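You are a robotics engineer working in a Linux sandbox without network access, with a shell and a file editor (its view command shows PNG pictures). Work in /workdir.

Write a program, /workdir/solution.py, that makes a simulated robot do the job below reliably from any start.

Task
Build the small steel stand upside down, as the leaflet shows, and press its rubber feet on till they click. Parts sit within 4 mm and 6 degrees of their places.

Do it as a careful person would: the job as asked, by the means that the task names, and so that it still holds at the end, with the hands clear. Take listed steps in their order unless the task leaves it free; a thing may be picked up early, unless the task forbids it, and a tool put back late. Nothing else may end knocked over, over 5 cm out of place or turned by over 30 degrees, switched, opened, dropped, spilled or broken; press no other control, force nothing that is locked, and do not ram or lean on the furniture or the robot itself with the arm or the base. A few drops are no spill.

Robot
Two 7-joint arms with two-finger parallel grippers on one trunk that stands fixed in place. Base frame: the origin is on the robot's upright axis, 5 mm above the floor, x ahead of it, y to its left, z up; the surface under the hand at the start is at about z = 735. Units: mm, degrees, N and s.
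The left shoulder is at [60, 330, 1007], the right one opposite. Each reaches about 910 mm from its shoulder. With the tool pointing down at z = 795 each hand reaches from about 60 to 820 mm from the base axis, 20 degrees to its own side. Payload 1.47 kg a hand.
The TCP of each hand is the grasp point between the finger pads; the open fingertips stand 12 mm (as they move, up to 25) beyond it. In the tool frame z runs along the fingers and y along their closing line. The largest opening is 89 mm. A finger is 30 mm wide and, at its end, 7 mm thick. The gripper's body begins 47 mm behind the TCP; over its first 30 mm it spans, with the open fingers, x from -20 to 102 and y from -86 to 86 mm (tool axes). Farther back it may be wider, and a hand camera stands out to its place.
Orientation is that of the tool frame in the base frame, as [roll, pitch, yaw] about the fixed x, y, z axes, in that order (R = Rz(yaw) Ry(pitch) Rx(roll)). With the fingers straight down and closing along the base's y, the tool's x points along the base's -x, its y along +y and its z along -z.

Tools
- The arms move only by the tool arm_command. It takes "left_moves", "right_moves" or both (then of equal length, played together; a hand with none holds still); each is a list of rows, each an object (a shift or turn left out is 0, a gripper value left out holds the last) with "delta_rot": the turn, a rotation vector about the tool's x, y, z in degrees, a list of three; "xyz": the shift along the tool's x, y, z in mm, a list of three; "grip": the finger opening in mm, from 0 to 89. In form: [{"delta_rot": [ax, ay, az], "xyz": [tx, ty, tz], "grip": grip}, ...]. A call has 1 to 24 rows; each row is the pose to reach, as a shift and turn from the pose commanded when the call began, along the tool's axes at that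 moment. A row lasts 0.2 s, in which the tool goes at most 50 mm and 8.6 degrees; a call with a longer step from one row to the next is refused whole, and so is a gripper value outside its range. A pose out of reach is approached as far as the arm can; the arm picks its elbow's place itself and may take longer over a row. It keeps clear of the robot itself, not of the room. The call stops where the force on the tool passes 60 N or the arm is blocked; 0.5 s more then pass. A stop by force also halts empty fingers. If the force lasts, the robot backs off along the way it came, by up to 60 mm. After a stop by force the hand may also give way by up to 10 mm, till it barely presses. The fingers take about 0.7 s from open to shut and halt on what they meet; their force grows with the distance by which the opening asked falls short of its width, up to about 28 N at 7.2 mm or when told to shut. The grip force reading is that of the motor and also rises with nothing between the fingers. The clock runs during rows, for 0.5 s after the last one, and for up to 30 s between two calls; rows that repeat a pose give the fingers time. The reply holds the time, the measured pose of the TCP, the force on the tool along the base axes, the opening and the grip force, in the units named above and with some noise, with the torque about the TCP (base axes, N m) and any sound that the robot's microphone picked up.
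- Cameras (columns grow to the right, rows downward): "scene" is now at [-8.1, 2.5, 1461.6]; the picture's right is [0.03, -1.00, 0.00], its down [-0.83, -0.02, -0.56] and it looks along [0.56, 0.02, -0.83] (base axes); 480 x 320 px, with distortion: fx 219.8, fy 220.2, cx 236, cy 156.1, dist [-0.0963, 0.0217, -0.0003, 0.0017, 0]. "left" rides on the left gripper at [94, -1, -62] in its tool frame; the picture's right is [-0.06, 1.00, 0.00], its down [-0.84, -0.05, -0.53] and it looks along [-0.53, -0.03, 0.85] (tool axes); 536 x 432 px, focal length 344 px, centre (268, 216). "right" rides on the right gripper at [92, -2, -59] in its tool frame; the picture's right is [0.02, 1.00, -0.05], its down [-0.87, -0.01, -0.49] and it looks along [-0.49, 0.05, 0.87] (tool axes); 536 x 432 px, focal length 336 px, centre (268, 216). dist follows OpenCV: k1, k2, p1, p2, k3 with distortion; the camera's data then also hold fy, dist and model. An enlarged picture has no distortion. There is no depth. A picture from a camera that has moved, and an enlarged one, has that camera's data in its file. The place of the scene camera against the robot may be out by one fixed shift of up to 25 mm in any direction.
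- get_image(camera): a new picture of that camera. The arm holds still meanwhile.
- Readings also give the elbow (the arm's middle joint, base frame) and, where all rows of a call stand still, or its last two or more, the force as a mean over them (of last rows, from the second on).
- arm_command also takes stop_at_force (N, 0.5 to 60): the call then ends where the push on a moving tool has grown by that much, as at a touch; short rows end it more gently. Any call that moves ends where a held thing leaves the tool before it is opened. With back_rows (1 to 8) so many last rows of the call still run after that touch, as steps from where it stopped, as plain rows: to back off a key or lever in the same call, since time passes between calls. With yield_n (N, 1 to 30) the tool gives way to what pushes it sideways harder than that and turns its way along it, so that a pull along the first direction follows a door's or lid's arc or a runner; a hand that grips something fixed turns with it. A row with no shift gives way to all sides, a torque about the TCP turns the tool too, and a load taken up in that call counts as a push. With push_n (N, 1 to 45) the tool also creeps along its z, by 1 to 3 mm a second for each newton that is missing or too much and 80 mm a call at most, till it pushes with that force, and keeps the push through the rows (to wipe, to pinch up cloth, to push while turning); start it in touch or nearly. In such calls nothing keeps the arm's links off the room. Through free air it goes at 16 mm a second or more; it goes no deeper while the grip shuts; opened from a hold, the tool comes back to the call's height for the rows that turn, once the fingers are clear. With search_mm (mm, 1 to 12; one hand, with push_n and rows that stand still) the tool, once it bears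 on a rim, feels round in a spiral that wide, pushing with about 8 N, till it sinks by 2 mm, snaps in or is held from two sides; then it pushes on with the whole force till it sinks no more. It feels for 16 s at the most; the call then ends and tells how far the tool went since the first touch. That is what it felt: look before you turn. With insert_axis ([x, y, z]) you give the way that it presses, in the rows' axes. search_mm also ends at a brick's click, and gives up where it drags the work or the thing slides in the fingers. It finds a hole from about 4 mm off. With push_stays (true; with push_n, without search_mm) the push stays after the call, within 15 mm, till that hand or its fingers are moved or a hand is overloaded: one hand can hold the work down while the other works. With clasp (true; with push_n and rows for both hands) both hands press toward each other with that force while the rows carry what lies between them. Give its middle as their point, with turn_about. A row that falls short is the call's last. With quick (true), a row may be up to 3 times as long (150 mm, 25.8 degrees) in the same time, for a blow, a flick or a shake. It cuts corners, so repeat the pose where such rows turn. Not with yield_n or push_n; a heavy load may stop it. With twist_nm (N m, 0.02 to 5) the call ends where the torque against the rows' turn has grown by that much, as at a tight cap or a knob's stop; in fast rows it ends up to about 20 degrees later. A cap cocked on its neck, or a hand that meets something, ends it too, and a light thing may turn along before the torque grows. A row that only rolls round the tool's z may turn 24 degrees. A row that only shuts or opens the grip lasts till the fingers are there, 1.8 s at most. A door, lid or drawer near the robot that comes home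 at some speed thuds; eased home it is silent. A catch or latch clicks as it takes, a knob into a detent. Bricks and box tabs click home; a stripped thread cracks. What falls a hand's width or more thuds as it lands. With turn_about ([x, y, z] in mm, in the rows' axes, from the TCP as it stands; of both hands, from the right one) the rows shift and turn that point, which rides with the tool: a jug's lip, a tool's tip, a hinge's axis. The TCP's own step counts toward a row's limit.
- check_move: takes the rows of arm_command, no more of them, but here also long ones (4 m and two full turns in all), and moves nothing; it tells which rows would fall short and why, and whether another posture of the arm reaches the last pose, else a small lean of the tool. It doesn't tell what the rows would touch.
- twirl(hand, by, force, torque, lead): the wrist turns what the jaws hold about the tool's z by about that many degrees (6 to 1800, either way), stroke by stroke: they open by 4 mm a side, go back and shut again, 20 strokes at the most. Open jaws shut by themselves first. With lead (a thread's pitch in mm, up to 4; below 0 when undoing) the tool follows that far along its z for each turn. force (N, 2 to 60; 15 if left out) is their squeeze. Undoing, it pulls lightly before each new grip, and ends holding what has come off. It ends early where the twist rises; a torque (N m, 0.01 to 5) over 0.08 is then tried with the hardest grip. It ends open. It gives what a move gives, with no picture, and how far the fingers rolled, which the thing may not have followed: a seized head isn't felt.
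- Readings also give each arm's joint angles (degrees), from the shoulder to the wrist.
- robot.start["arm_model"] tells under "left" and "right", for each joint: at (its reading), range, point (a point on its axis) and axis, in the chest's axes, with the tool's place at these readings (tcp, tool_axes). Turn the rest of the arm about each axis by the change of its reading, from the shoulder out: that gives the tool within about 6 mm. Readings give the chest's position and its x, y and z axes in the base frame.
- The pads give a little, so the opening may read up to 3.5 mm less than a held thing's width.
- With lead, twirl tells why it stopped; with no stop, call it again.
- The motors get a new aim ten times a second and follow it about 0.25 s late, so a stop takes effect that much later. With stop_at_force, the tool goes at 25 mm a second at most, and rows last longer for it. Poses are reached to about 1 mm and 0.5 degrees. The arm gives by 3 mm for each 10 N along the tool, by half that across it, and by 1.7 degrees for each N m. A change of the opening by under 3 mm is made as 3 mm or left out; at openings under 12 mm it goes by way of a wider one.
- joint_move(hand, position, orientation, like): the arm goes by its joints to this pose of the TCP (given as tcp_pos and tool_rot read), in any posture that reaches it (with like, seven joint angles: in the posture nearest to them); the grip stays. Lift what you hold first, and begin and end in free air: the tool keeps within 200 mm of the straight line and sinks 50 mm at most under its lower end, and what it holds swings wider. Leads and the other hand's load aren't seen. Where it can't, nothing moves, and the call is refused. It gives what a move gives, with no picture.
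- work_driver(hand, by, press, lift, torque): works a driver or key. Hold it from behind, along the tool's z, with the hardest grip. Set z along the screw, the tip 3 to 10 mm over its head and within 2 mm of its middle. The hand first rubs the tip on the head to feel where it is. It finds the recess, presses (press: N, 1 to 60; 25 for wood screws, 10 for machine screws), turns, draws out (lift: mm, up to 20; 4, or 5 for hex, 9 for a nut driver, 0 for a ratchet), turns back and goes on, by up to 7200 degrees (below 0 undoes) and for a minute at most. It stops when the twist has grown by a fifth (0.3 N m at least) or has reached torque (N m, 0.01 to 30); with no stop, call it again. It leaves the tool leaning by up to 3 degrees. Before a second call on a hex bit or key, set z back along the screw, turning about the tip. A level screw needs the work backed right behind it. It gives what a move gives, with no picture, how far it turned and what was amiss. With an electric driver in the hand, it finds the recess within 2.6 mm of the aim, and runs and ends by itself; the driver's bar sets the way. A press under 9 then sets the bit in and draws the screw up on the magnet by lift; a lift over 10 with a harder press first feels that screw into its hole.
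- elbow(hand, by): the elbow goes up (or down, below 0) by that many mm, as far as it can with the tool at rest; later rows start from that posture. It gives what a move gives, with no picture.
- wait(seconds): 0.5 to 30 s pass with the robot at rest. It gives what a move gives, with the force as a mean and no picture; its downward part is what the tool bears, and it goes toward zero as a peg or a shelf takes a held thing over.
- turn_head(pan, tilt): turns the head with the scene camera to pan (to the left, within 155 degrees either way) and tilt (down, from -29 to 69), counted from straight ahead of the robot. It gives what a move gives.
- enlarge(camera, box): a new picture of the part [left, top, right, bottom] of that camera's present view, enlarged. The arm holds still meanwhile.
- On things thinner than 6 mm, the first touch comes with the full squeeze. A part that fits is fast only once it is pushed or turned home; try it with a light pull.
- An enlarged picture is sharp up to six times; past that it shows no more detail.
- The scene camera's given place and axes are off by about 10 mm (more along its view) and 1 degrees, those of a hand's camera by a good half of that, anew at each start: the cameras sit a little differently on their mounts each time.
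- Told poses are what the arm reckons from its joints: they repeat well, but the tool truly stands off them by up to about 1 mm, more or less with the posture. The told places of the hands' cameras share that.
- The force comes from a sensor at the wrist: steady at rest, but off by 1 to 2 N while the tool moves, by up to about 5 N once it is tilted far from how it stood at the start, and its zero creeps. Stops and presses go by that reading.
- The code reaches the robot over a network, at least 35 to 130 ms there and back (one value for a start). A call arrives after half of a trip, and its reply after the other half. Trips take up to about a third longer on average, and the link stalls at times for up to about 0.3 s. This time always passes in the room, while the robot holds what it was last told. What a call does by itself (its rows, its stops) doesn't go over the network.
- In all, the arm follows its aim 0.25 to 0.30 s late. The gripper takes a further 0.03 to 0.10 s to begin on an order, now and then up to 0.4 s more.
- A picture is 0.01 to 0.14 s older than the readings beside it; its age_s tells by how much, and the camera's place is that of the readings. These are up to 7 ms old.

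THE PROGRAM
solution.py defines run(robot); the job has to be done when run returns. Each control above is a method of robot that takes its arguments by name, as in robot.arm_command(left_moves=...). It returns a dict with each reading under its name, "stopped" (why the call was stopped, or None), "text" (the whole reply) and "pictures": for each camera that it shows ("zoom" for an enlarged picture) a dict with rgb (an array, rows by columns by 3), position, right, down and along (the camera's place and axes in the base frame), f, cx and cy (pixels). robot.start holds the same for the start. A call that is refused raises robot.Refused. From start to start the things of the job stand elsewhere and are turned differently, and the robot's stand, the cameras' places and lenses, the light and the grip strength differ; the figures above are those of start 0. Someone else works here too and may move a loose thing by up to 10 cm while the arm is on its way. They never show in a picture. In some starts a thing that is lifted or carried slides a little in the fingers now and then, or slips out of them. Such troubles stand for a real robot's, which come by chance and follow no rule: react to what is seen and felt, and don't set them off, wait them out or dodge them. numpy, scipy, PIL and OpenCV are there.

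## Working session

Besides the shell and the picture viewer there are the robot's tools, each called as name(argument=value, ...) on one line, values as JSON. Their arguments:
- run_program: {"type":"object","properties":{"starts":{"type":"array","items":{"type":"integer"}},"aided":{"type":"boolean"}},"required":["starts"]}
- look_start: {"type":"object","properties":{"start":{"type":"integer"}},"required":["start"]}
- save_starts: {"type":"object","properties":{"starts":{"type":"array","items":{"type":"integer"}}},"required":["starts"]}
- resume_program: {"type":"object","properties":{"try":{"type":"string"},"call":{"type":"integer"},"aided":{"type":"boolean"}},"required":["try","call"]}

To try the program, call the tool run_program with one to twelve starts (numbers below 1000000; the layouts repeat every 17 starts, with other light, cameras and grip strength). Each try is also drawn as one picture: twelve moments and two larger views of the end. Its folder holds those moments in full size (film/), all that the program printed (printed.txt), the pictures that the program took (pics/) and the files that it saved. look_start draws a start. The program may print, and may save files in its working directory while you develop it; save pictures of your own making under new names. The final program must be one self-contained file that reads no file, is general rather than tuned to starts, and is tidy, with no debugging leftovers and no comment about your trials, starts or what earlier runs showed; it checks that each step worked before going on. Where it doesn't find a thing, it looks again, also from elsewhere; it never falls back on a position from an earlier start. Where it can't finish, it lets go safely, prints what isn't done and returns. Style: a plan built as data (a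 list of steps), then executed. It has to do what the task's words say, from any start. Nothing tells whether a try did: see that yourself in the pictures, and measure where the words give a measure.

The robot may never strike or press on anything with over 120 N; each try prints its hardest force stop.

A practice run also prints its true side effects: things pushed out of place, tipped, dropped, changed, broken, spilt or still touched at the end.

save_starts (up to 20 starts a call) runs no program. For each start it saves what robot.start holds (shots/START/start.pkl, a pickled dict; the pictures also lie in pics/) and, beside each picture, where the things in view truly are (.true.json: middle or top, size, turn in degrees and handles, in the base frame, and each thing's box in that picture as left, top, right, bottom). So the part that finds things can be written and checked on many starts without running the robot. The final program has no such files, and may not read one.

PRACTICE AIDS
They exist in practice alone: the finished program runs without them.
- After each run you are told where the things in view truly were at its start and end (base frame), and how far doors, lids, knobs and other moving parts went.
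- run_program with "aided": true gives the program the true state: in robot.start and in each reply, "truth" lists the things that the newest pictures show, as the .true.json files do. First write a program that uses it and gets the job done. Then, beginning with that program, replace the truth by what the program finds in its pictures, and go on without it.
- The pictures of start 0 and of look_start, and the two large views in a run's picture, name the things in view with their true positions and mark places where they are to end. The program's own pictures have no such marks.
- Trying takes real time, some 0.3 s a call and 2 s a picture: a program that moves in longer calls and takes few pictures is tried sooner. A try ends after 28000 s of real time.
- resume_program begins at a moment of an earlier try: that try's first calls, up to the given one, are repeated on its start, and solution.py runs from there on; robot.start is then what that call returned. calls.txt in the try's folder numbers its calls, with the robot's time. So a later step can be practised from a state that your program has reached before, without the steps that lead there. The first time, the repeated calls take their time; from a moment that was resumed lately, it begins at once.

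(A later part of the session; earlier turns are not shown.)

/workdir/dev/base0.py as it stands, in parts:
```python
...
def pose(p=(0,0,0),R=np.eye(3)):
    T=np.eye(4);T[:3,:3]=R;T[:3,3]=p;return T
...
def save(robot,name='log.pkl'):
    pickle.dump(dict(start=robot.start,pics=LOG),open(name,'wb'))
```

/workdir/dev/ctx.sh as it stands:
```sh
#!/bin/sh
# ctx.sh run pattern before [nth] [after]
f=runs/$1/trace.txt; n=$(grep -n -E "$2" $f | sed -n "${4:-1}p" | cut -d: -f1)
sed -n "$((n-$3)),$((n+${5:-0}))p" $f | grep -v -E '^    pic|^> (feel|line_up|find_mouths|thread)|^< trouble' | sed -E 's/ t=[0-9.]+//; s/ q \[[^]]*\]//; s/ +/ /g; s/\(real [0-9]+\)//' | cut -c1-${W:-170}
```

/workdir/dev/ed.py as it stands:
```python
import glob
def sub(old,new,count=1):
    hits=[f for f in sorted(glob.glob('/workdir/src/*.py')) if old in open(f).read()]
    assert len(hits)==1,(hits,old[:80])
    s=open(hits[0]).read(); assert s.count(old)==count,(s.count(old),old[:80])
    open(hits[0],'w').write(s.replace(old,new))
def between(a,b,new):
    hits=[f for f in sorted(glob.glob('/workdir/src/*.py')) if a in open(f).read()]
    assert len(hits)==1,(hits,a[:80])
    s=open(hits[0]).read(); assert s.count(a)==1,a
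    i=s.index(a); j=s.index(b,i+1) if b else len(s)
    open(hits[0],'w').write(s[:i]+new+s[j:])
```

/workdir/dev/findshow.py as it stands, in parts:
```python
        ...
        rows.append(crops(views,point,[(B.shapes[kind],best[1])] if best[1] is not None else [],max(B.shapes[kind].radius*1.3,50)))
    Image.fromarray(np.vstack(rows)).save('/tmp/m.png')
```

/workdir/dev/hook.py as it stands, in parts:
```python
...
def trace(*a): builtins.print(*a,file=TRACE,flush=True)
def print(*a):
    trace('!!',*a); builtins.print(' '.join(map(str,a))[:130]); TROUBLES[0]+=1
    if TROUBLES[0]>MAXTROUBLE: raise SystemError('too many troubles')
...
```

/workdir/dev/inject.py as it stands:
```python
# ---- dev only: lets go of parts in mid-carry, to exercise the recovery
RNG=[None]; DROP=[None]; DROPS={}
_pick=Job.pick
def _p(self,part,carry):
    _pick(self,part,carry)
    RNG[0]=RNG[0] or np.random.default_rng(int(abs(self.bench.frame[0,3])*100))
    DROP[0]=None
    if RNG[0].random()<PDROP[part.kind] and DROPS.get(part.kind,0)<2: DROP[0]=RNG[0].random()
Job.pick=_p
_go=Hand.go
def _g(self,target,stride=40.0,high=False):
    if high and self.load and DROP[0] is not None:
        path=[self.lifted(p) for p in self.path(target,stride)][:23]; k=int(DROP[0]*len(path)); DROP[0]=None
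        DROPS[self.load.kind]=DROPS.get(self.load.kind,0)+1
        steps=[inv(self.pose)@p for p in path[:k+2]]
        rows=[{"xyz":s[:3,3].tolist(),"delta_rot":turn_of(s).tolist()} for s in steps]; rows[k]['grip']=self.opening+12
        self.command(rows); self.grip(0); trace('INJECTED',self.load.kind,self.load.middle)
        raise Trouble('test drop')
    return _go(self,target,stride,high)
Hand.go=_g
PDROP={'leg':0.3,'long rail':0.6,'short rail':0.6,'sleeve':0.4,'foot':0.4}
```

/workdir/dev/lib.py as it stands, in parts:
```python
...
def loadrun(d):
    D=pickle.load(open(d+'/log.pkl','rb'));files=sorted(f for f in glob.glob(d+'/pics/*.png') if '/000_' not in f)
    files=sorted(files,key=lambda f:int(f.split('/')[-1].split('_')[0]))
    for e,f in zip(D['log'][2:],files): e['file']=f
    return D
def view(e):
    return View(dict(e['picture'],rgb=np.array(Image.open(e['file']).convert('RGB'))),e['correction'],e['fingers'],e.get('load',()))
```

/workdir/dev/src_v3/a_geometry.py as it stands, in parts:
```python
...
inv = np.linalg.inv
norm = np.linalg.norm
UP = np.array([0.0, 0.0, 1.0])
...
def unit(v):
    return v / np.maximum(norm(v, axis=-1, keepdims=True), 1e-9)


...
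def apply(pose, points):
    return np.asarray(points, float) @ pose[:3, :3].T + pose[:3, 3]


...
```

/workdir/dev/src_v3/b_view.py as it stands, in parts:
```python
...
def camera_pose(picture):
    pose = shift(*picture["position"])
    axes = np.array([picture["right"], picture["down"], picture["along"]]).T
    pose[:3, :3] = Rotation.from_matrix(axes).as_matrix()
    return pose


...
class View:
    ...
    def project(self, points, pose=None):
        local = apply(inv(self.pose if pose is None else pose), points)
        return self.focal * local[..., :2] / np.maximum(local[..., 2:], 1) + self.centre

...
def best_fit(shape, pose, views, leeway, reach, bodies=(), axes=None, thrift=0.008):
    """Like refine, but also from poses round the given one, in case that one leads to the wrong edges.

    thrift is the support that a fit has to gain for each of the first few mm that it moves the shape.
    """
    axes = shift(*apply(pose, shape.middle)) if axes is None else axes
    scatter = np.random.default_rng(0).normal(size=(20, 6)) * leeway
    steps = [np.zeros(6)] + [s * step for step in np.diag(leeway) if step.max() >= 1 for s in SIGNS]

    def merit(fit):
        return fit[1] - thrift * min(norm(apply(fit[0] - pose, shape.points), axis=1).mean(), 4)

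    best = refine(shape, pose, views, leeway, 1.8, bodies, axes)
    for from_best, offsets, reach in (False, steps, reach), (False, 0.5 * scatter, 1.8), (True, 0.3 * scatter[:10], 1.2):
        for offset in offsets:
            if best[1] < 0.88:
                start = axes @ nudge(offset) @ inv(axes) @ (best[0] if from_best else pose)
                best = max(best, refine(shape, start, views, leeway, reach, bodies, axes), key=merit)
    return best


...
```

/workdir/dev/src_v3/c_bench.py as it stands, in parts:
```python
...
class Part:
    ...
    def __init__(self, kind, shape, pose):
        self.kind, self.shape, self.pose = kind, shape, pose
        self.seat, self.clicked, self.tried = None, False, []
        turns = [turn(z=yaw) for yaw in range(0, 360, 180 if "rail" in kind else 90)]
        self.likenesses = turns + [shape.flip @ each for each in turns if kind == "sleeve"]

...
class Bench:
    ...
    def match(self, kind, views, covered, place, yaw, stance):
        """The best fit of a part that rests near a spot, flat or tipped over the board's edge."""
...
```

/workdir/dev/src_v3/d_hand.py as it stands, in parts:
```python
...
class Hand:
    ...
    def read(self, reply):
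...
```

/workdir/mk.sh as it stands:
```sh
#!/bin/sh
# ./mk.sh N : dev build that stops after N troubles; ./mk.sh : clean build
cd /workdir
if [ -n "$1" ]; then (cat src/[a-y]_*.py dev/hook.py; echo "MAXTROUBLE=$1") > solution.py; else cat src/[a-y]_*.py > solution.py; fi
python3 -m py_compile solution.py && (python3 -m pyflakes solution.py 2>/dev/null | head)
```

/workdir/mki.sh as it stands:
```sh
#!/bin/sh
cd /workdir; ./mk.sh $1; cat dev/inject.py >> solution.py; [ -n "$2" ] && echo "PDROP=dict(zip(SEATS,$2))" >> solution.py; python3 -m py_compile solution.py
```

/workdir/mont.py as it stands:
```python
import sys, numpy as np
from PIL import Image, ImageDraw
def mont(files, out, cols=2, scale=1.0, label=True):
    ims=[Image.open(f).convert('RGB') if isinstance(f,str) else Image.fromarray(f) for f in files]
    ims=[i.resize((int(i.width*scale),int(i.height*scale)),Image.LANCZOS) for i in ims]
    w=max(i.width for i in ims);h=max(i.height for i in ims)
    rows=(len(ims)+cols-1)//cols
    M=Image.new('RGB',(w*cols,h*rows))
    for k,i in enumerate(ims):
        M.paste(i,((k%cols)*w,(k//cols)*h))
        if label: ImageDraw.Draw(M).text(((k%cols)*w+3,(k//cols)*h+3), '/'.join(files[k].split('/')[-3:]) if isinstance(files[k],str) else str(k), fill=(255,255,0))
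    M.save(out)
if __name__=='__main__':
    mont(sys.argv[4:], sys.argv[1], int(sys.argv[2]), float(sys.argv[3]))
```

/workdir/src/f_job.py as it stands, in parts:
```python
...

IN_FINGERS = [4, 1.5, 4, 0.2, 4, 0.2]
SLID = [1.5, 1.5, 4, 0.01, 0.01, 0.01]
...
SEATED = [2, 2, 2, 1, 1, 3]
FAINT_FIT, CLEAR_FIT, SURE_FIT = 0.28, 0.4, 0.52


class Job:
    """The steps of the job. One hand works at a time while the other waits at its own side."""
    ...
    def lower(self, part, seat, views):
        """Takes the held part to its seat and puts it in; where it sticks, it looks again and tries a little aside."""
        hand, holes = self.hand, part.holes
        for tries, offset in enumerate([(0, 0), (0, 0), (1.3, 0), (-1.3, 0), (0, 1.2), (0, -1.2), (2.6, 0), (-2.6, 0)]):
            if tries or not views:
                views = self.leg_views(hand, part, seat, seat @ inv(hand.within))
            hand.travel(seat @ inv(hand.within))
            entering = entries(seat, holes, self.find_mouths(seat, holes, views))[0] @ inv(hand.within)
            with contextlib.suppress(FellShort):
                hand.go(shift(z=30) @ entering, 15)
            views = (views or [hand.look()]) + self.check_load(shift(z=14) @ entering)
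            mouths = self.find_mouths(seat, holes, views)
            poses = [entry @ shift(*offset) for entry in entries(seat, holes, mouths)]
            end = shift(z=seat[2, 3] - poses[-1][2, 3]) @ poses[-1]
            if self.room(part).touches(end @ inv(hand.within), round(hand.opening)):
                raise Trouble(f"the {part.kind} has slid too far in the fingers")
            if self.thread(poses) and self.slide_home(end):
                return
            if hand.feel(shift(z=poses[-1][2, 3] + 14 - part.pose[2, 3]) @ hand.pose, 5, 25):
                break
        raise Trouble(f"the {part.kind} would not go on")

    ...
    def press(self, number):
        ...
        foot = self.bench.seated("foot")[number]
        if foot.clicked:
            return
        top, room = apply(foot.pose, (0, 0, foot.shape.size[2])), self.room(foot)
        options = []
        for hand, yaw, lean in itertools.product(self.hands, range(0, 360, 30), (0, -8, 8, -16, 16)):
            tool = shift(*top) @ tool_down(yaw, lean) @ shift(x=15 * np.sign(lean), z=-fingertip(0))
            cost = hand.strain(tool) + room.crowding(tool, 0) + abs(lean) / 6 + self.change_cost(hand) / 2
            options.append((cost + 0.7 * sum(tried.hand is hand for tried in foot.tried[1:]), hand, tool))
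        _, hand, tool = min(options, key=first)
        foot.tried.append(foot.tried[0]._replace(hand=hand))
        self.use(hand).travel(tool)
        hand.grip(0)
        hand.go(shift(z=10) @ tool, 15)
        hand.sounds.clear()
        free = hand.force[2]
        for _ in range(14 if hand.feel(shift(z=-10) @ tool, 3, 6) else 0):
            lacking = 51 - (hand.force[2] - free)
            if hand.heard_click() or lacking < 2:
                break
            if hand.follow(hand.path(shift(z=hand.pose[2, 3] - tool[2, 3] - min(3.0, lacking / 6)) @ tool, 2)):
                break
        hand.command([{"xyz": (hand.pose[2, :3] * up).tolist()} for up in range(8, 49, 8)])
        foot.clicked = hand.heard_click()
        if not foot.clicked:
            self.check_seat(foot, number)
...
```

run_program(starts=[99,87,90,91,96,98])

```text
start 99: the program ran to its end; ended at 1568 s after 947 calls; force stops 0; side effects: none; picture: runs/029_start99/film.png
truly, at the start (base frame, mm): stand leg middle [650.0, 242.0, 838.0], turned 85.0 degrees; square sleeve middle [748.0, 296.0, 773.0], turned -125.0 degrees; stand leg middle [592.0, -383.0, 838.0], turned -94.0 degrees; square sleeve middle [376.0, -328.0, 773.0], turned 154.0 degrees; stand leg middle [671.0, -391.0, 838.0], turned 85.0 degrees; square sleeve middle [696.0, -240.0, 773.0], turned 10.0 degrees; stand leg middle [729.0, 234.0, 838.0], turned 85.0 degrees; square sleeve middle [407.0, 176.0, 773.0], turned 116.0 degrees; long rail middle [600.0, 110.0, 760.0], turned -180.0 degrees; long rail middle [611.0, 178.0, 760.0], turned -7.0 degrees; short rail middle [650.0, -298.0, 760.0], turned -176.0 degrees; short rail middle [422.0, -102.0, 760.0], turned 86.0 degrees;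 rubber foot middle [722.0, 54.0, 763.0], turned -15.0 degrees; rubber foot middle [404.0, -431.0, 763.0], turned 178.0 degrees; rubber foot middle [579.0, -481.0, 763.0], turned 134.0 degrees; rubber foot middle [561.0, 236.0, 763.0], turned -147.0 degrees
truly, at the end (base frame, mm): square sleeve middle [664.0, 37.0, 890.0], turned -96.0 degrees; stand leg middle [480.0, -170.0, 841.0], turned -96.0 degrees; square sleeve middle [480.0, -169.0, 890.0], turned -95.0 degrees; square sleeve middle [642.0, -186.0, 890.0], turned -5.0 degrees; stand leg middle [663.0, 37.0, 841.0], turned 85.0 degrees; square sleeve middle [500.0, 52.0, 890.0], turned -5.0 degrees; long rail middle [490.0, -59.0, 870.0], turned 85.0 degrees; long rail middle [653.0, -74.0, 870.0], turned 84.0 degrees; short rail middle [561.0, -177.0, 873.0], turned 175.0 degrees; short rail middle [581.0, 44.0, 873.0], turned 175.0 degrees; rubber foot middle [500.0, 52.0, 921.0], turned -6.0 degrees; rubber foot middle [480.0, -170.0, 921.0], turned 175.0 degrees; rubber foot middle [643.0, -185.0, 921.0], turned 85.0 degrees; rubber foot middle [663.0, 37.0, 921.0], turned -96.0 degrees; oil can middle [589.0, 526.0, 834.0], turned 2.0 degrees
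make room for the stand: the short rail slipped out of the fingers
fit short rail 1: the short rail slipped out of the fingers
The stand is built and its feet are pressed on.

start 87: the program ran to its end; ended at 1385 s after 893 calls; force stops 0; side effects: none; picture: runs/029_start87/film.png
truly, at the start (base frame, mm): stand leg middle [555.0, 227.0, 836.0], turned 177.0 degrees; square sleeve middle [619.0, -21.0, 774.0], turned -146.0 degrees; square sleeve middle [349.0, -261.0, 774.0], turned 19.0 degrees; stand leg middle [602.0, -379.0, 836.0], turned 87.0 degrees; square sleeve middle [646.0, -327.0, 774.0], turned 82.0 degrees; stand leg middle [632.0, 223.0, 836.0], turned 87.0 degrees; square sleeve middle [680.0, 240.0, 774.0], turned -155.0 degrees; long rail middle [511.0, 97.0, 761.0], turned -174.0 degrees; long rail middle [512.0, 175.0, 761.0], turned 177.0 degrees; short rail middle [649.0, -260.0, 761.0], turned 34.0 degrees; short rail middle [368.0, -332.0, 761.0], turned -154.0 degrees; rubber foot middle [602.0, 290.0, 764.0], turned 110.0 degrees; rubber foot middle [643.0, -447.0, 764.0], turned -170.0 degrees; rubber foot middle [448.0, 257.0, 764.0], turned 87.0 degrees; stand frame middle [493.0, -72.0, 773.0], turned -93.0 degrees; stand kit board middle [493.0, -72.0, 760.0], turned -93.0 degrees
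truly, at the end (base frame, mm): stand leg middle [409.0, -175.0, 838.0], turned 87.0 degrees; square sleeve middle [410.0, -174.0, 886.0], turned 177.0 degrees; square sleeve middle [566.0, -183.0, 886.0], turned -3.0 degrees; square sleeve middle [577.0, 31.0, 886.0], turned 87.0 degrees; long rail middle [571.0, -76.0, 867.0], turned -93.0 degrees; long rail middle [414.0, -68.0, 867.0], turned 87.0 degrees; short rail middle [499.0, 35.0, 870.0], turned -3.0 degrees; short rail middle [487.0, -179.0, 870.0], turned 177.0 degrees; rubber foot middle [577.0, 32.0, 916.0], turned 177.0 degrees; rubber foot middle [566.0, -182.0, 916.0], turned -93.0 degrees; rubber foot middle [409.0, -175.0, 916.0], turned -3.0 degrees; rubber foot middle [420.0, 39.0, 916.0], turned -3.0 degrees
The stand is built and its feet are pressed on.

start 90: the program ran to its end; ended at 1614 s after 1034 calls; force stops 0; side effects: none; picture: runs/029_start90/film.png
truly, at the start (base frame, mm): stand leg middle [643.0, 202.0, 832.0], turned 84.0 degrees; square sleeve middle [771.0, 253.0, 768.0], turned 112.0 degrees; stand leg middle [573.0, -420.0, 832.0], turned 84.0 degrees; square sleeve middle [713.0, -411.0, 768.0], turned 110.0 degrees; stand leg middle [652.0, -429.0, 832.0], turned 88.0 degrees; square sleeve middle [411.0, -322.0, 768.0], turned 135.0 degrees; stand leg middle [722.0, 194.0, 832.0], turned 84.0 degrees; square sleeve middle [717.0, 272.0, 768.0], turned 16.0 degrees; long rail middle [582.0, 64.0, 755.0], turned 175.0 degrees; long rail middle [582.0, 153.0, 755.0], turned 174.0 degrees; short rail middle [557.0, -295.0, 755.0], turned 156.0 degrees; short rail middle [704.0, -178.0, 755.0], turned -99.0 degrees; rubber foot middle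 [598.0, 287.0, 758.0], turned -37.0 degrees; rubber foot middle [436.0, -488.0, 758.0], turned 17.0 degrees; rubber foot middle [417.0, -418.0, 758.0], turned -42.0 degrees; rubber foot middle [531.0, 297.0, 758.0], turned 88.0 degrees
truly, at the end (base frame, mm): stand leg middle [466.0, -206.0, 835.0], turned 84.0 degrees; square sleeve middle [628.0, -223.0, 884.0], turned 84.0 degrees; stand leg middle [628.0, -223.0, 835.0], turned 84.0 degrees; stand leg middle [652.0, -2.0, 835.0], turned 84.0 degrees; long rail middle [640.0, -112.0, 865.0], turned -96.0 degrees; long rail middle [477.0, -95.0, 865.0], turned 84.0 degrees; short rail middle [547.0, -215.0, 868.0], turned 174.0 degrees; rubber foot middle [652.0, -2.0, 916.0], turned -96.0 degrees; rubber foot middle [628.0, -223.0, 916.0], turned 84.0 degrees; tumbler middle [530.0, 516.0, 782.0], turned 94.0 degrees; paint tin middle [747.0, 463.0, 815.0], turned -134.0 degrees
make room for the stand: the short rail slipped out of the fingers
fit leg 1: the leg slipped out of the fingers
make room for the rails: the short rail was no longer there
fit short rail 1: the short rail slipped out of the fingers
The stand is built and its feet are pressed on.

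start 91: the program ran to its end; ended at 1534 s after 1008 calls; force stops 0; side effects: none; picture: runs/029_start91/film.png
truly, at the start (base frame, mm): stand leg middle [457.0, 199.0, 842.0], turned 90.0 degrees; square sleeve middle [244.0, 190.0, 779.0], turned 143.0 degrees; stand leg middle [454.0, -417.0, 842.0], turned 90.0 degrees; square sleeve middle [398.0, -570.0, 760.0], turned 27.0 degrees; stand leg middle [532.0, -418.0, 842.0], turned 88.0 degrees; square sleeve middle [614.0, -260.0, 767.0], turned 34.0 degrees; stand leg middle [535.0, 199.0, 842.0], turned 89.0 degrees; square sleeve middle [500.0, 289.0, 779.0], turned -145.0 degrees; long rail middle [404.0, 66.0, 766.0], turned 172.0 degrees; long rail middle [414.0, 125.0, 766.0], turned 173.0 degrees; short rail middle [320.0, -368.0, 766.0], turned -41.0 degrees; short rail middle [542.0, -195.0, 766.0], turned -93.0 degrees; rubber foot middle [378.0, 338.0, 757.0], turned -117.0 degrees; rubber foot middle [258.0, -97.0, 769.0], turned -4.0 degrees; rubber foot middle [491.0, -474.0, 769.0], turned 122.0 degrees; rubber foot middle [298.0, 269.0, 769.0], turned -21.0 degrees
truly, at the end (base frame, mm): stand leg middle [326.0, -218.0, 845.0], turned 90.0 degrees; square sleeve middle [486.0, -220.0, 894.0], turned 89.0 degrees; stand leg middle [488.0, 0.0, 845.0], turned 90.0 degrees; square sleeve middle [488.0, -1.0, 894.0], turned -90.0 degrees; long rail middle [327.0, -108.0, 875.0], turned -91.0 degrees; long rail middle [488.0, -110.0, 875.0], turned -90.0 degrees; short rail middle [406.0, -219.0, 878.0], turned 0.0 degrees; short rail middle [407.0, 0.0, 878.0], turned 180.0 degrees; rubber foot middle [488.0, 0.0, 925.0], turned 89.0 degrees; rubber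 foot middle [326.0, -218.0, 925.0], turned 180.0 degrees; rubber foot middle [486.0, -219.0, 925.0], turned 90.0 degrees; rubber foot middle [327.0, 1.0, 925.0], turned 0.0 degrees
The stand is built and its feet are pressed on.

start 96: the program ran to its end; ended at 1435 s after 942 calls; force stops 0; side effects: none; picture: runs/029_start96/film.png
truly, at the start (base frame, mm): stand leg middle [545.0, 217.0, 824.0], turned 88.0 degrees; square sleeve middle [382.0, 288.0, 762.0], turned 166.0 degrees; stand leg middle [519.0, -389.0, 824.0], turned 88.0 degrees; square sleeve middle [655.0, -294.0, 762.0], turned 33.0 degrees; stand leg middle [596.0, -393.0, 824.0], turned 2.0 degrees; square sleeve middle [597.0, -231.0, 762.0], turned 72.0 degrees; stand leg middle [622.0, 213.0, 824.0], turned 88.0 degrees; square sleeve middle [327.0, 144.0, 762.0], turned -68.0 degrees; long rail middle [506.0, 100.0, 749.0], turned -178.0 degrees; long rail middle [500.0, 170.0, 749.0], turned 176.0 degrees; short rail middle [637.0, -462.0, 749.0], turned -7.0 degrees; short rail middle [464.0, -329.0, 749.0], turned 167.0 degrees; rubber foot middle [492.0, 285.0, 752.0], turned -92.0 degrees; rubber foot middle [455.0, -522.0, 740.0], turned 85.0 degrees; rubber foot middle [376.0, 351.0, 740.0], turned 173.0 degrees; stand frame middle [484.0, -84.0, 761.0], turned -92.0 degrees
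truly, at the end (base frame, mm): stand leg middle [401.0, -188.0, 827.0], turned 88.0 degrees; square sleeve middle [559.0, -195.0, 874.0], turned 88.0 degrees; square sleeve middle [401.0, -188.0, 874.0], turned -2.0 degrees; long rail middle [563.0, -88.0, 856.0], turned -93.0 degrees; long rail middle [406.0, -81.0, 856.0], turned 87.0 degrees; short rail middle [480.0, -191.0, 858.0], turned -3.0 degrees; short rail middle [489.0, 24.0, 858.0], turned 177.0 degrees; rubber foot middle [568.0, 20.0, 905.0], turned 177.0 degrees; rubber foot middle [401.0, -188.0, 905.0], turned -2.0 degrees; rubber foot middle [559.0, -195.0, 905.0], turned 88.0 degrees; rubber foot middle [410.0, 27.0, 905.0], turned -2.0 degrees
fit foot 3: the foot was no longer there
The stand is built and its feet are pressed on.

start 98: the program ran to its end; ended at 1328 s after 885 calls; force stops 0; side effects: none; picture: runs/029_start98/film.png
truly, at the start (base frame, mm): stand leg middle [528.0, 229.0, 826.0], turned 89.0 degrees; square sleeve middle [656.0, 29.0, 763.0], turned -176.0 degrees; stand leg middle [513.0, -389.0, 826.0], turned 89.0 degrees; square sleeve middle [421.0, -439.0, 763.0], turned 54.0 degrees; stand leg middle [591.0, -391.0, 826.0], turned 89.0 degrees; square sleeve middle [504.0, -519.0, 751.0], turned -111.0 degrees; stand leg middle [606.0, 227.0, 826.0], turned 89.0 degrees; square sleeve middle [652.0, 274.0, 763.0], turned 33.0 degrees; long rail middle [472.0, 114.0, 749.0], turned 176.0 degrees; long rail middle [480.0, 170.0, 749.0], turned -2.0 degrees; short rail middle [452.0, -253.0, 749.0], turned 174.0 degrees; short rail middle [472.0, -317.0, 749.0], turned 170.0 degrees; rubber foot middle [329.0, 67.0, 752.0],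 turned -162.0 degrees; rubber foot middle [644.0, -191.0, 752.0], turned -166.0 degrees; rubber foot middle [303.0, -334.0, 752.0], turned -97.0 degrees; rubber foot middle [422.0, 356.0, 748.0], turned -131.0 degrees
truly, at the end (base frame, mm): stand leg middle [393.0, 34.0, 829.0], turned -1.0 degrees; square sleeve middle [555.0, 29.0, 877.0], turned 178.0 degrees; stand leg middle [388.0, -186.0, 829.0], turned 88.0 degrees; square sleeve middle [388.0, -186.0, 877.0], turned 88.0 degrees; stand leg middle [548.0, -190.0, 829.0], turned 88.0 degrees; square sleeve middle [549.0, -190.0, 877.0], turned -92.0 degrees; stand leg middle [554.0, 29.0, 829.0], turned -2.0 degrees; square sleeve middle [394.0, 33.0, 877.0], turned -1.0 degrees; long rail middle [390.0, -77.0, 858.0], turned -92.0 degrees; long rail middle [551.0, -81.0, 858.0], turned 89.0 degrees; short rail middle [473.0, 31.0, 861.0], turned 179.0 degrees; short rail middle [468.0, -189.0, 861.0], turned 178.0 degrees; rubber foot middle [393.0, 34.0, 909.0], turned 89.0 degrees; rubber foot middle [548.0, -190.0, 909.0], turned -2.0 degrees; rubber foot middle [388.0, -186.0, 909.0], turned -2.0 degrees; rubber foot middle [554.0, 29.0, 909.0], turned -3.0 degrees
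The stand is built and its feet are pressed on.
```

```bash
cd /workdir && for a in "029_start99 1" "029_start99 2" "029_start90 1" "029_start90 2" "028_start85 1" "028_start85 2"; do set -- $a; echo "== $a"; W=190 dev/ctx.sh $1 "^!!.*short rail slipped" 14 $2 0 | sed -E 's/ d[0-9]+ ey-?[0-9]+//' | tail -9; done
```

```text
== 029_start99 1
 r #101 [421.5 -90.9 824.6] tilt [-0.2 0. ] yaw 85.6 F [ 0.1 0. -0.2] o 51.9 
 FIT 12 pick short rail sup 0.90 d [ 0.22 0.03 -0.2 ] [ 0. -0. 0.04] pics [35]
 r #103 [422.8 -91.5 780.4] tilt [0.3 0.2] yaw 86.2 F [-0.2 0. -0.2] o 51.9 
< feel False [-0.21 -0.02 0.44] [0.31 0.18 0.22]
 r #104 [422.7 -91.5 780.5] tilt [0.3 0.3] yaw 86.1 F [-0.5 0.2 0. ] o 32.1 
> way_up 
< way_up [array([ 0., 0., 35.])]
 r #105 [423.4 -91.1 802. ] tilt [0.3 0.1] yaw 86.2 F [ 0.1 0. -0.2] o 0.0 ['stopped in row 5 (right hand): the held thing left the tool; the commanded pose is now the']
!! make room for the stand: the short rail slipped out of the fingers
== 029_start99 2
 l #424 [ 408.2 -110.4 826.7] tilt [-0. -0.2] yaw -93.8 F [0.1 0.5 0.2] o 15.3 
 FIT 61 pick short rail sup 0.86 d [ 0.44 -0.42 -0.57] [-0. -0. -0.25] pics [116]
 l #426 [ 407.6 -110.9 782.1] tilt [-0. -0.2] yaw -93.8 F [ 0.2 0.4 -0.2] o 15.3 
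< feel False [-0.47 -0.46 0.58] [-0.01 -0.2 0.14]
 l #427 [ 407.8 -110.8 782.1] tilt [-0.3 0.2] yaw -93.8 F [0. 0.3 0.7] o 2.4 
> way_up 
< way_up [array([ 0., 0., 35.])]
 l #428 [ 408. -110.7 806.9] tilt [-0.3 0.2] yaw -93.8 F [ 0. 0.3 -0.4] o 0.0 ['stopped in row 6 (left hand): the held thing left the tool; the commanded pose is now the ']
!! fit short rail 1: the short rail slipped out of the fingers
== 029_start90 1
< feel False [-0.3 0.4 -0.23] [-0.02 -0.1 0.04]
 r #108 [ 701.9 -189.1 776.2] tilt [ 9.8 -1.9] yaw 80.0 F [ 0.6 -0.6 -0.1] o 32.0 
> way_up 
< way_up [array([ 0., 0., 35.])]
 r #109 [ 701.7 -189.5 811.6] tilt [ 9.8 -1.8] yaw 80.0 F [ 0.6 -0.5 -1.7] o 32.0 
< feel False [-0.2 -0.4 0.4] [0.02 0.1 0.02]
> set_down [ 501.9 -419. 748.1] z[0. 0. 1.] yaw -51.7 
 r #110 [ 702.3 -189.6 1006.9] tilt [ 9.8 -1.9] yaw 80.0 F [0.1 0.1 0.3] o 0.0 ['heard: thud', 'stopped in row 6 (right hand): the held thing left the tool; the commanded pose is
!! make room for the stand: the short rail slipped out of the fingers
== 029_start90 2
 r #501 [ 547.5 -291.5 819.2] tilt [-0.1 -0. ] yaw -24.9 F [ 0.1 0.3 -0.6] o 52.4 
 FIT 67 pick short rail sup 0.88 d [ 0.14 0.38 -0.23] [-0. -0. 0.02] pics [133]
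 r #503 [ 547.9 -290.5 774.3] tilt [-0.1 0. ] yaw -24.4 F [ 0.1 -0.1 -0.1] o 52.4 
< feel False [-0.31 0.17 0.22] [-0.09 0.04 0.21]
 r #504 [ 547.8 -290.5 774.3] tilt [-0.1 0. ] yaw -24.4 F [ 0.1 -0.4 -0.3] o 32.0 
> way_up 
< way_up [array([ 0., 0., 35.])]
 r #505 [ 548.5 -290.1 808.3] tilt [-0.1 -0. ] yaw -24.4 F [-0.2 0. -0.4] o 0.0 ['stopped in row 8 (right hand): the held thing left the tool; the commanded pose is now the']
!! fit short rail 1: the short rail slipped out of the fingers
== 028_start85 1
< feel False [ 0.4 -0.29 1.14] [-0.06 -0.28 0.07]
 r #431 [ 512. -241.3 773.1] tilt [-0.1 0. ] yaw 32.7 F [-1.2 -0.4 0.7] o 30.4 
> way_up 
< way_up [array([ 0., 0., 35.])]
 r #432 [ 512.6 -241.7 808.6] tilt [-0.1 -0.1] yaw 32.7 F [-0.9 -0.3 -1. ] o 30.4 
< feel False [ 0.6 -0.4 0.5] [ 0.05 -0.08 0. ]
> insert short rail 1 
 r #433 [ 512.3 -242.1 982.7] tilt [-0. -0.1] yaw 32.7 F [-0.8 -0.5 0.5] o 0.0 ['heard: thud', 'stopped in row 6 (right hand): the held thing left the tool; the commanded pose is
!! fit short rail 1: the short rail slipped out of the fingers
== 028_start85 2
 r #463 [ 513.7 -240.5 818.2] tilt [-0.3 0.1] yaw 30.8 F [-1.1 -0.4 0.7] o 49.7 
 FIT 60 pick short rail sup 0.88 d [ 0.01 -0.42 -0.33] [ 0. -0. 0.01] pics [130]
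 r #465 [ 514.2 -240.8 773. ] tilt [0.2 0. ] yaw 30.8 F [-1.1 -0.5 0.7] o 49.7 
< feel False [-0.03 -0.31 0.01] [0.22 0.02 0.03]
 r #466 [ 514.2 -240.7 773.1] tilt [ 0.3 -0.1] yaw 30.8 F [-1.1 -0.5 0.8] o 30.4 
> way_up 
< way_up [array([ 0., 0., 35.])]
 r #467 [ 514.7 -240.1 798.5] tilt [ 0.3 -0.1] yaw 30.8 F [-1. -0.5 0.6] o 0.0 ['stopped in row 6 (right hand): the held thing left the tool; the commanded pose is now the']
!! fit short rail 1: the short rail slipped out of the fingers
```

View /workdir/runs/029_start90/film.png

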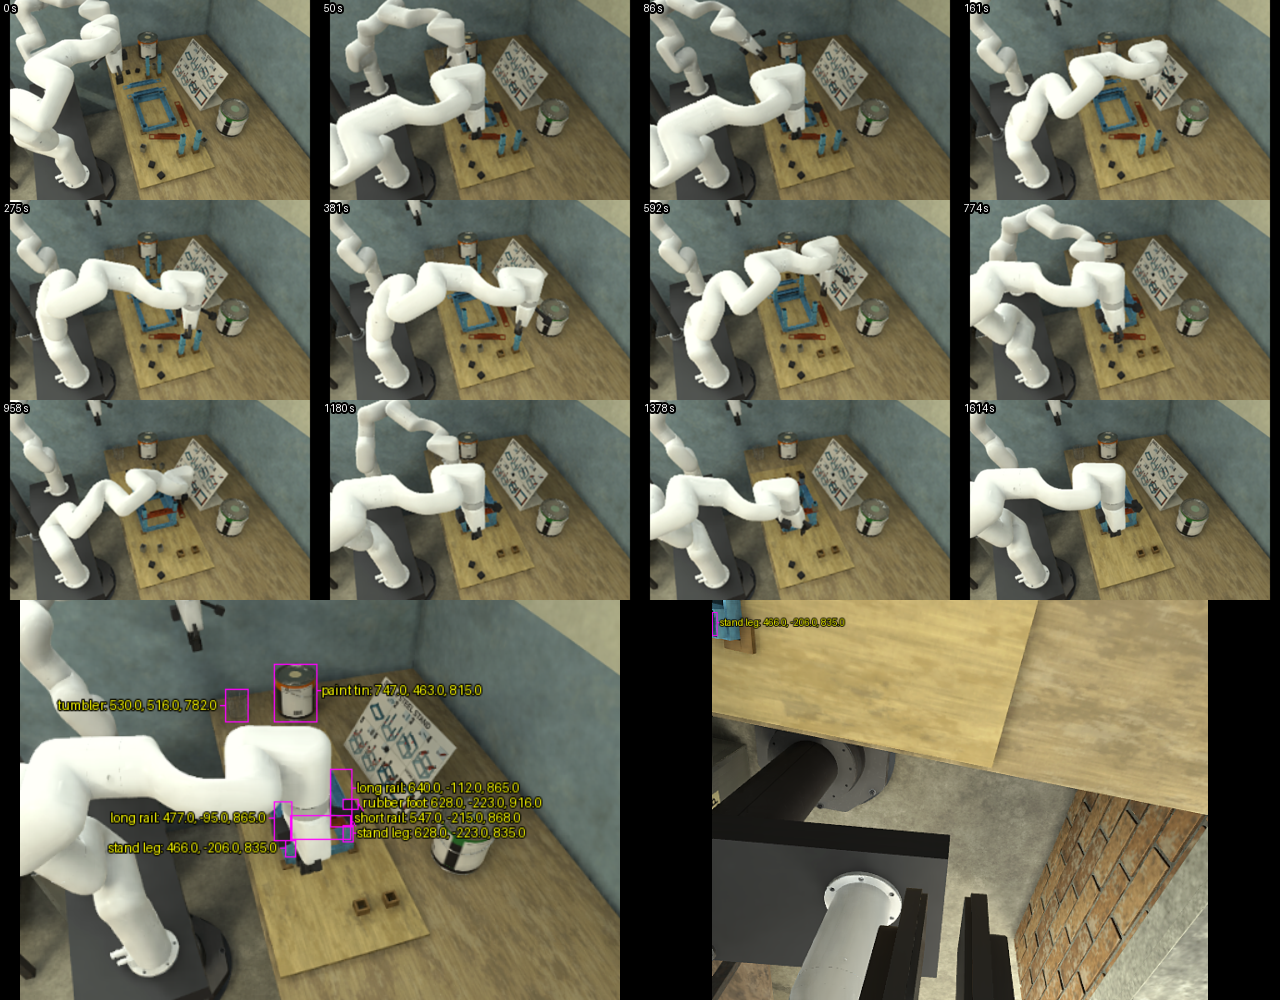

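```bash
cd /workdir; ls shots | tr '\n' ' '; ls runs/029_start90/ runs/029_start90/film; ls runs/029_start90/pics | head -8; cat dev/lib.py | head -30; python3 -c "
import json;d=json.load(open('shots/17/pics/'+sorted(__import__('os').listdir('shots/17/pics'))[-1]));print([t for t in (d if isinstance(d,list) else d.get('things',d)) if 'leaf' in str(t)])"
```

```text
0 1 10 1000 1001 11 12 13 14 15 16 17 18 2 24 25 3 34 4 41 5 6 7 8 9 runs/029_start90/:
calls.txt
film
film.png
log.pkl
pics
printed.txt
solution.py
trace.txt

runs/029_start90/film:
00_0s.png
01_50s.png
02_86s.png
03_161s.png
04_275s.png
05_381s.png
06_592s.png
07_774s.png
08_958s.png
09_1180s.png
10_1378s.png
11_1614s.png
000_left.json
000_left.png
000_right.json
000_right.png
000_scene.json
000_scene.png
009_right.json
009_right.png
import sys,glob,json,pickle,time
sys.path.insert(0,'/workdir')
from mont import mont
from PIL import Image
for _f in sorted(glob.glob('/workdir/src/[a-y]_*.py')): exec(compile(open(_f).read(),_f,'exec'))
np.set_printoptions(precision=2,suppress=True,linewidth=170)
def loadpic(stem):
    p=json.load(open(stem+'.json'));p['rgb']=np.array(Image.open(stem+'.png').convert('RGB'));return p
def overlay(view,items,im=None):
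    im=view.rgb.copy() if im is None else im
    for shape,pose in items:
        P=apply(pose,shape.points);P=P[view.sees(P,[(shape.boxes,pose)])]
        for u in view.project(P): cv2.circle(im,tuple((u*16).round().astype(int)),10,(255,255,0),-1,cv2.LINE_AA,4)
    return im
def loadrun(d):
    D=pickle.load(open(d+'/log.pkl','rb'));files=sorted(f for f in glob.glob(d+'/pics/*.png') if '/000_' not in f)
    files=sorted(files,key=lambda f:int(f.split('/')[-1].split('_')[0]))
    for e,f in zip(D['log'][2:],files): e['file']=f
    return D
def view(e):
    return View(dict(e['picture'],rgb=np.array(Image.open(e['file']).convert('RGB'))),e['correction'],e['fingers'],e.get('load',()))
[]
```

```bash
cd /workdir/dev && cat > t24.py <<'E'
exec(open('lib.py').read())
ims=[]
for r in sorted(glob.glob('../runs/02[789]_*'))[:18]:
    D=loadrun(r);P=apply(D['F'],(0,350,110));best=(1e9,None)
    for e in D['log'][2:400]:
        p=e['picture'];T=camera_pose(p);l=apply(inv(T),P)
        if l[2]>50 and p['f']<400:
            d=norm(l[:2]/l[2])
            if d<best[0]: best=(d,e)
    v=view(best[1]);eye=v.pose[:3,3];z=unit(P-eye);x=unit(np.cross(z,UP));y=np.cross(z,x)
    g=np.mgrid[-190:190,-190:190].transpose(1,2,0)*0.95
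    pts=P+g[...,1:]*x+g[...,:1]*y
    im=cv2.remap(v.rgb,*v.project(pts).astype(np.float32).transpose(2,0,1),cv2.INTER_CUBIC);cv2.putText(im,r[-7:],(5,20),0,.6,(255,0,255),2);ims.append((best[0],im))
ims=[i for _,i in sorted(ims,key=first)][:12]
Image.fromarray(np.vstack([np.hstack(ims[k:k+4]) for k in (0,4,8)])).save('/tmp/m.png')
E
python3 t24.py
```

```text
(no output)
```

View /tmp/m.png

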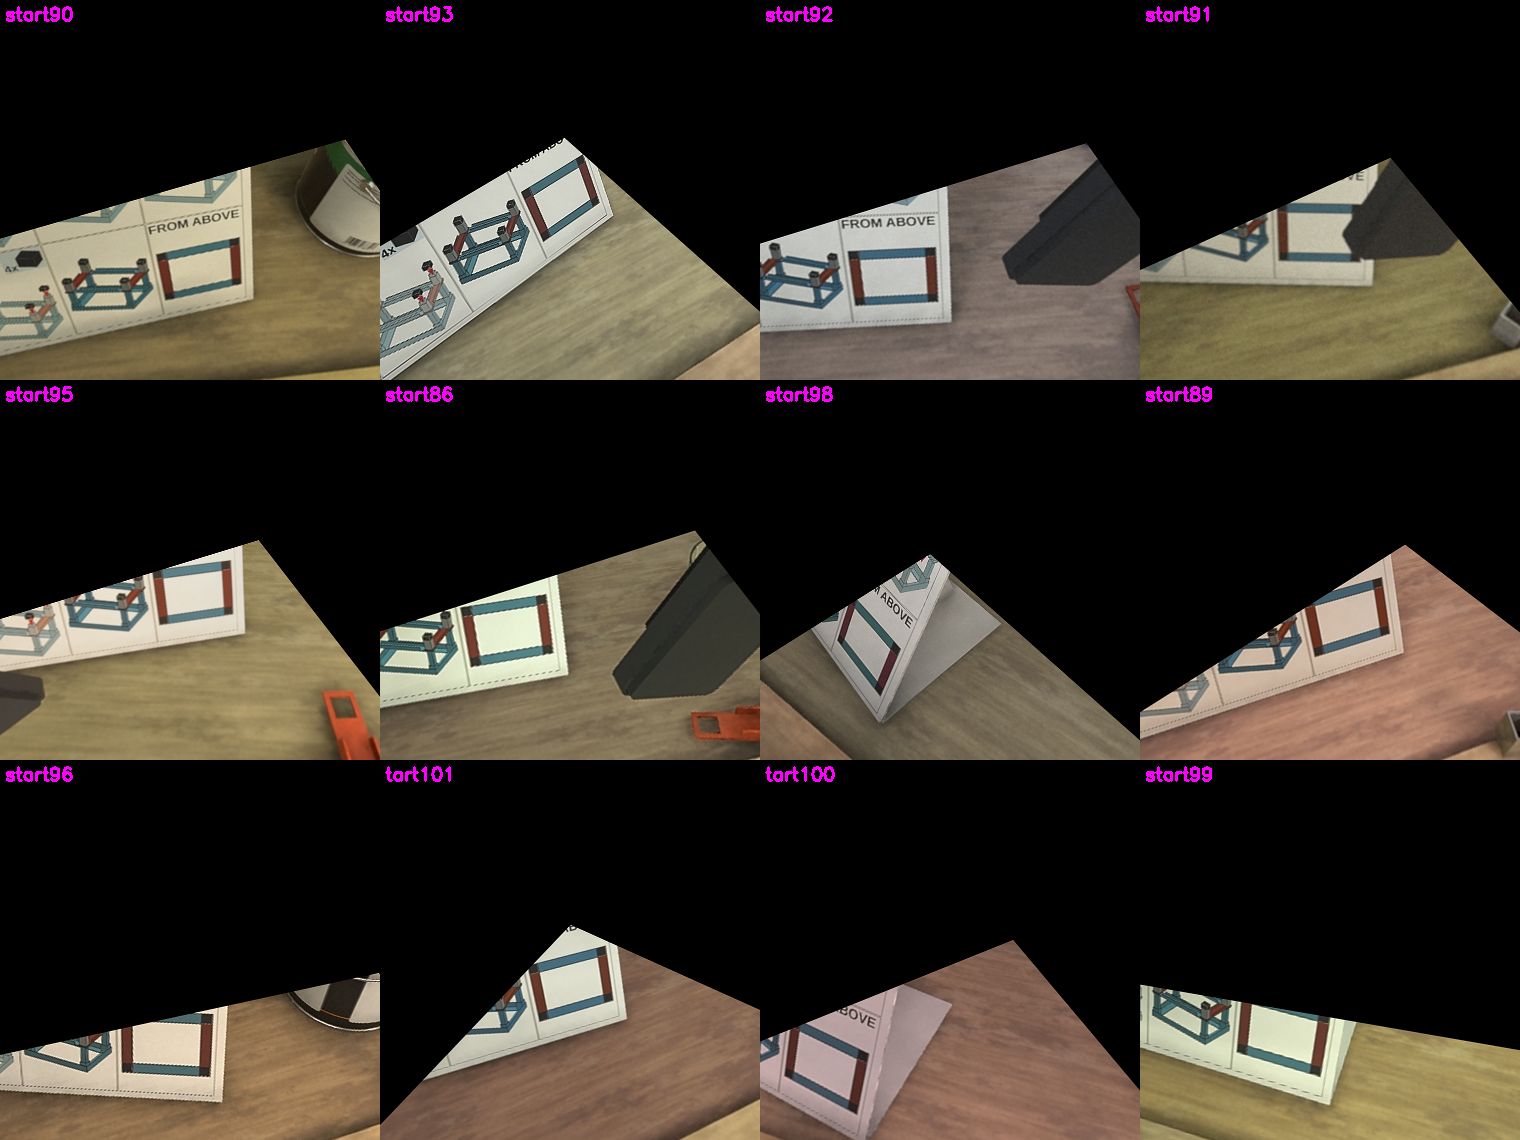

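```bash
cd /workdir/dev && cat > t24.py <<'E'
exec(open('lib.py').read())
ims=[]
for r in sorted(glob.glob('../runs/02[789]_*'))[:18]:
    im=np.array(Image.open(sorted(glob.glob(r+'/film/*'))[-1]).convert('RGB'))
    g=cv2.cvtColor(im,cv2.COLOR_RGB2GRAY).astype(np.float32)
    t=cv2.blur(np.minimum(abs(cv2.Laplacian(g,-1)),30)*(cv2.dilate(g,np.ones((5,5)))>110),(110,110));y,x=np.unravel_index(t.argmax(),t.shape)
    c=cv2.warpAffine(im,np.array([[1.5,0,150-1.5*x],[0,1.5,150-1.5*y]]),(300,300),flags=cv2.INTER_CUBIC)
    h=cv2.cvtColor(c,cv2.COLOR_RGB2HSV).astype(float);h[...,1]*=1.5;h[...,2]*=1.2;c=cv2.cvtColor(h.clip(0,255).astype(np.uint8),cv2.COLOR_HSV2RGB)
    cv2.putText(c,r.split('start')[1],(5,20),0,.6,(255,0,255),2);ims.append(c)
print(im.shape)
Image.fromarray(np.vstack([np.hstack(ims[k:k+6]) for k in (0,6,12)])).save('/tmp/m.png')
E
python3 t24.py; ls ../runs | head -30 | tr '\n' ' '
```

```text
(400, 640, 3)
002_start0 004_start0 005_start0 006_start0 007_start1 007_start10 007_start11 007_start12 007_start2 007_start3 007_start4 007_start5 007_start6 007_start7 007_start8 007_start9 008_start9 009_start9 010_start9 011_start18 011_start20 011_start24 011_start25 011_start32 012_start17 013_start17 014_start17 014_start2 015_start17 016_start17 
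```

View /tmp/m.png

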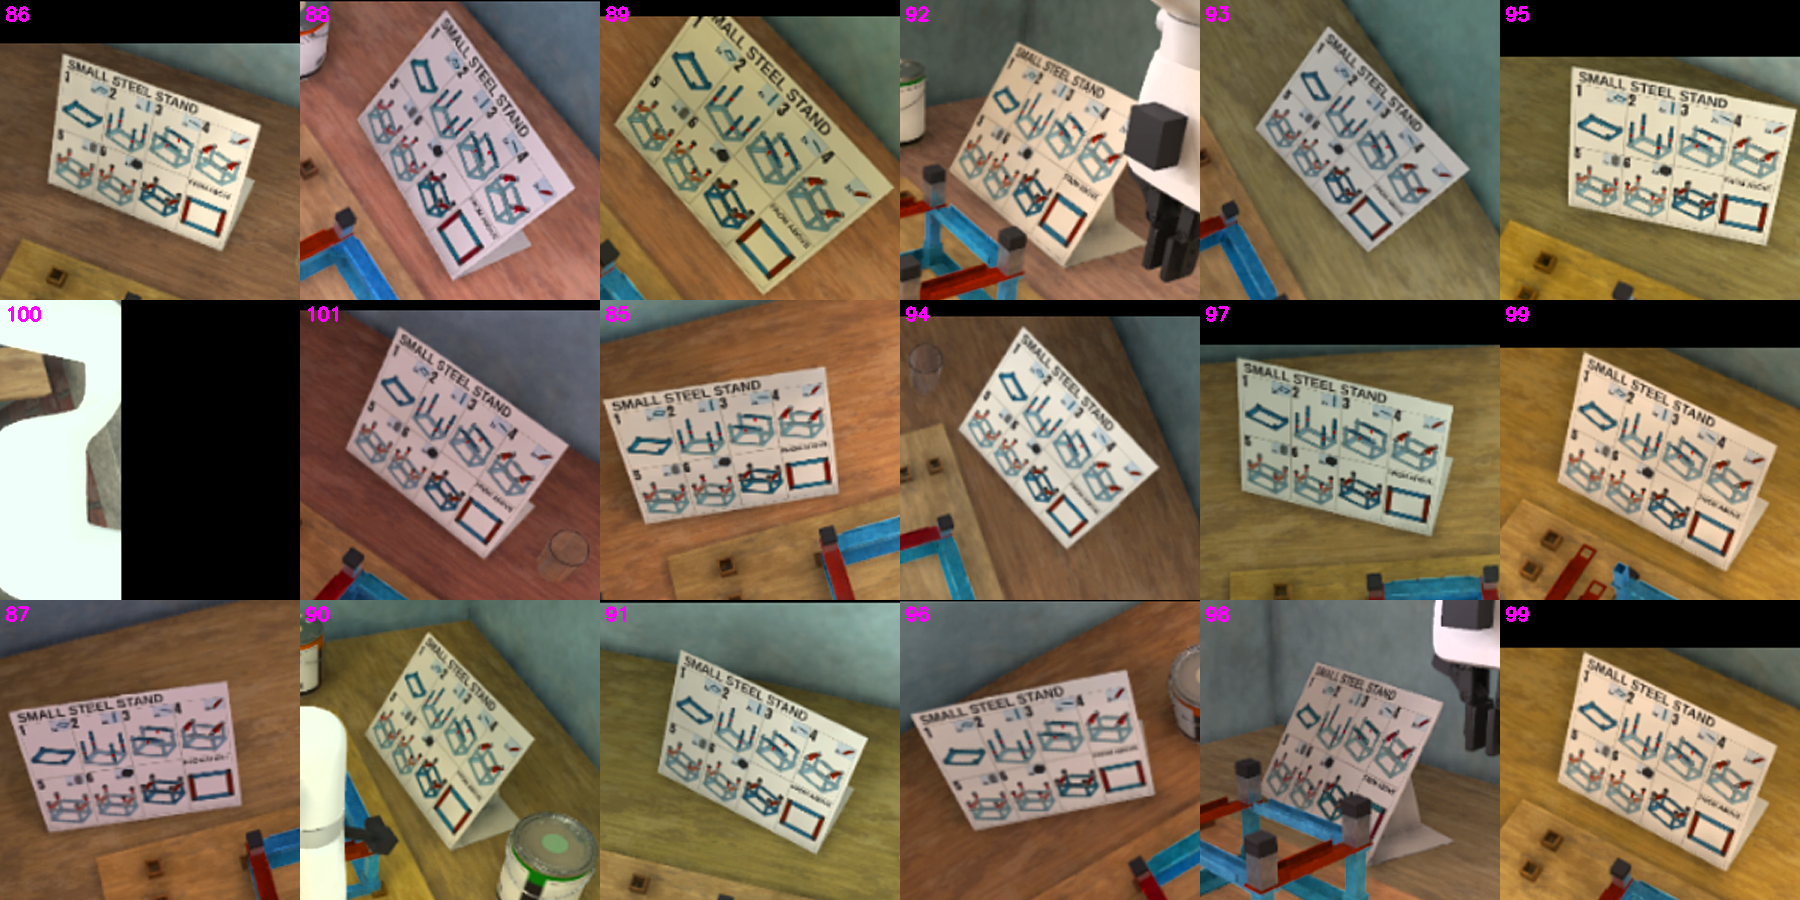

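```bash
cd /workdir && python3 - <<'E'
exec(open('dev/ed.py').read())
sub('''        self.seat, self.clicked, self.tried = None, False, []
''','''        self.seat, self.clicked = None, False
        self.tried, self.pressed_by = [], []
''')
sub('''            options.append((cost + 0.7 * sum(tried.hand is hand for tried in foot.tried[1:]), hand, tool))''','''            options.append((cost + 0.7 * foot.pressed_by.count(hand), hand, tool))''')
sub('''        foot.tried.append(foot.tried[0]._replace(hand=hand))''','''        foot.pressed_by.append(hand)''')
sub('''enumerate([(0, 0), (0, 0), (1.3, 0), (-1.3, 0), (0, 1.2), (0, -1.2), (2.6, 0), (-2.6, 0)]):''','''enumerate(OFFSETS):''')
sub('''FAINT_FIT, CLEAR_FIT, SURE_FIT = 0.28, 0.4, 0.52
''','''FAINT_FIT, CLEAR_FIT, SURE_FIT = 0.28, 0.4, 0.52
OFFSETS = [(0, 0), (0, 0), (1.3, 0), (-1.3, 0), (0, 1.2), (0, -1.2), (2.6, 0), (-2.6, 0)]
HARDEST_PRESS = 51.0
''')
sub('''lacking = 51 - (''','''lacking = HARDEST_PRESS - (''')
sub('''    for from_best, offsets, reach in (False, steps, reach), (False, 0.5 * scatter, 1.8), (True, 0.3 * scatter[:10], 1.2):
''','''    rounds = (False, steps, reach), (False, 0.5 * scatter, 1.8), (True, 0.3 * scatter[:10], 1.2)
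    for from_best, offsets, reach in rounds:
''')
sub('''IN_FINGERS = [4, 1.5''','''# How far off a part is expected to be, as three shifts and three turns.
IN_FINGERS = [4, 1.5''')
E
awk 'length>120 {print FILENAME": "FNR": "length}' src/*.py; python3 - <<'E'
import glob,re
for f in sorted(glob.glob('/workdir/runs/02[3789]_*/trace.txt')):
    L=open(f).read().splitlines();g=None
    for i,l in enumerate(L):
        m=re.match(r'    [lr] #\d+ t=([\d.]+) \[([^]]*)\]',l)
        if m: last=(float(m[1]),[float(x) for x in m[2].split()])
        if l.startswith('> way_up'): g=last
        if l.startswith('!!') and 'slipped' in l: print(f.split('/')[-2][-7:],l.split(':')[1][5:15],'dt %.1f'%(last[0]-g[0]),[round(a-b) for a,b in zip(last[1],g[1])])
E
./mki.sh 24
```

```text
start85 short rail dt 4.1 [0, -1, 210]
start85 short rail dt 1.7 [0, 1, 25]
start85 sleeve sli dt 2.5 [1, 0, 34]
start99 sleeve sli dt 3.5 [0, 0, 68]
start99 sleeve sli dt 3.6 [0, 0, 147]
start99 long rail  dt 3.9 [0, 0, 167]
start99 sleeve sli dt 15.0 [-41, 210, -13]
start99 sleeve sli dt 2.0 [1, -1, 34]
start99 sleeve sli dt 10.0 [-93, -119, 21]
start99 sleeve sli dt 7.5 [73, -172, 220]
start99 foot slipp dt 7.6 [-14, -110, 220]
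start90 short rail dt 4.2 [0, 0, 231]
start90 leg slippe dt 5.7 [-70, 140, 217]
start90 short rail dt 2.1 [1, 0, 34]
start99 short rail dt 1.5 [1, 0, 22]
start99 short rail dt 1.7 [0, 0, 25]
```

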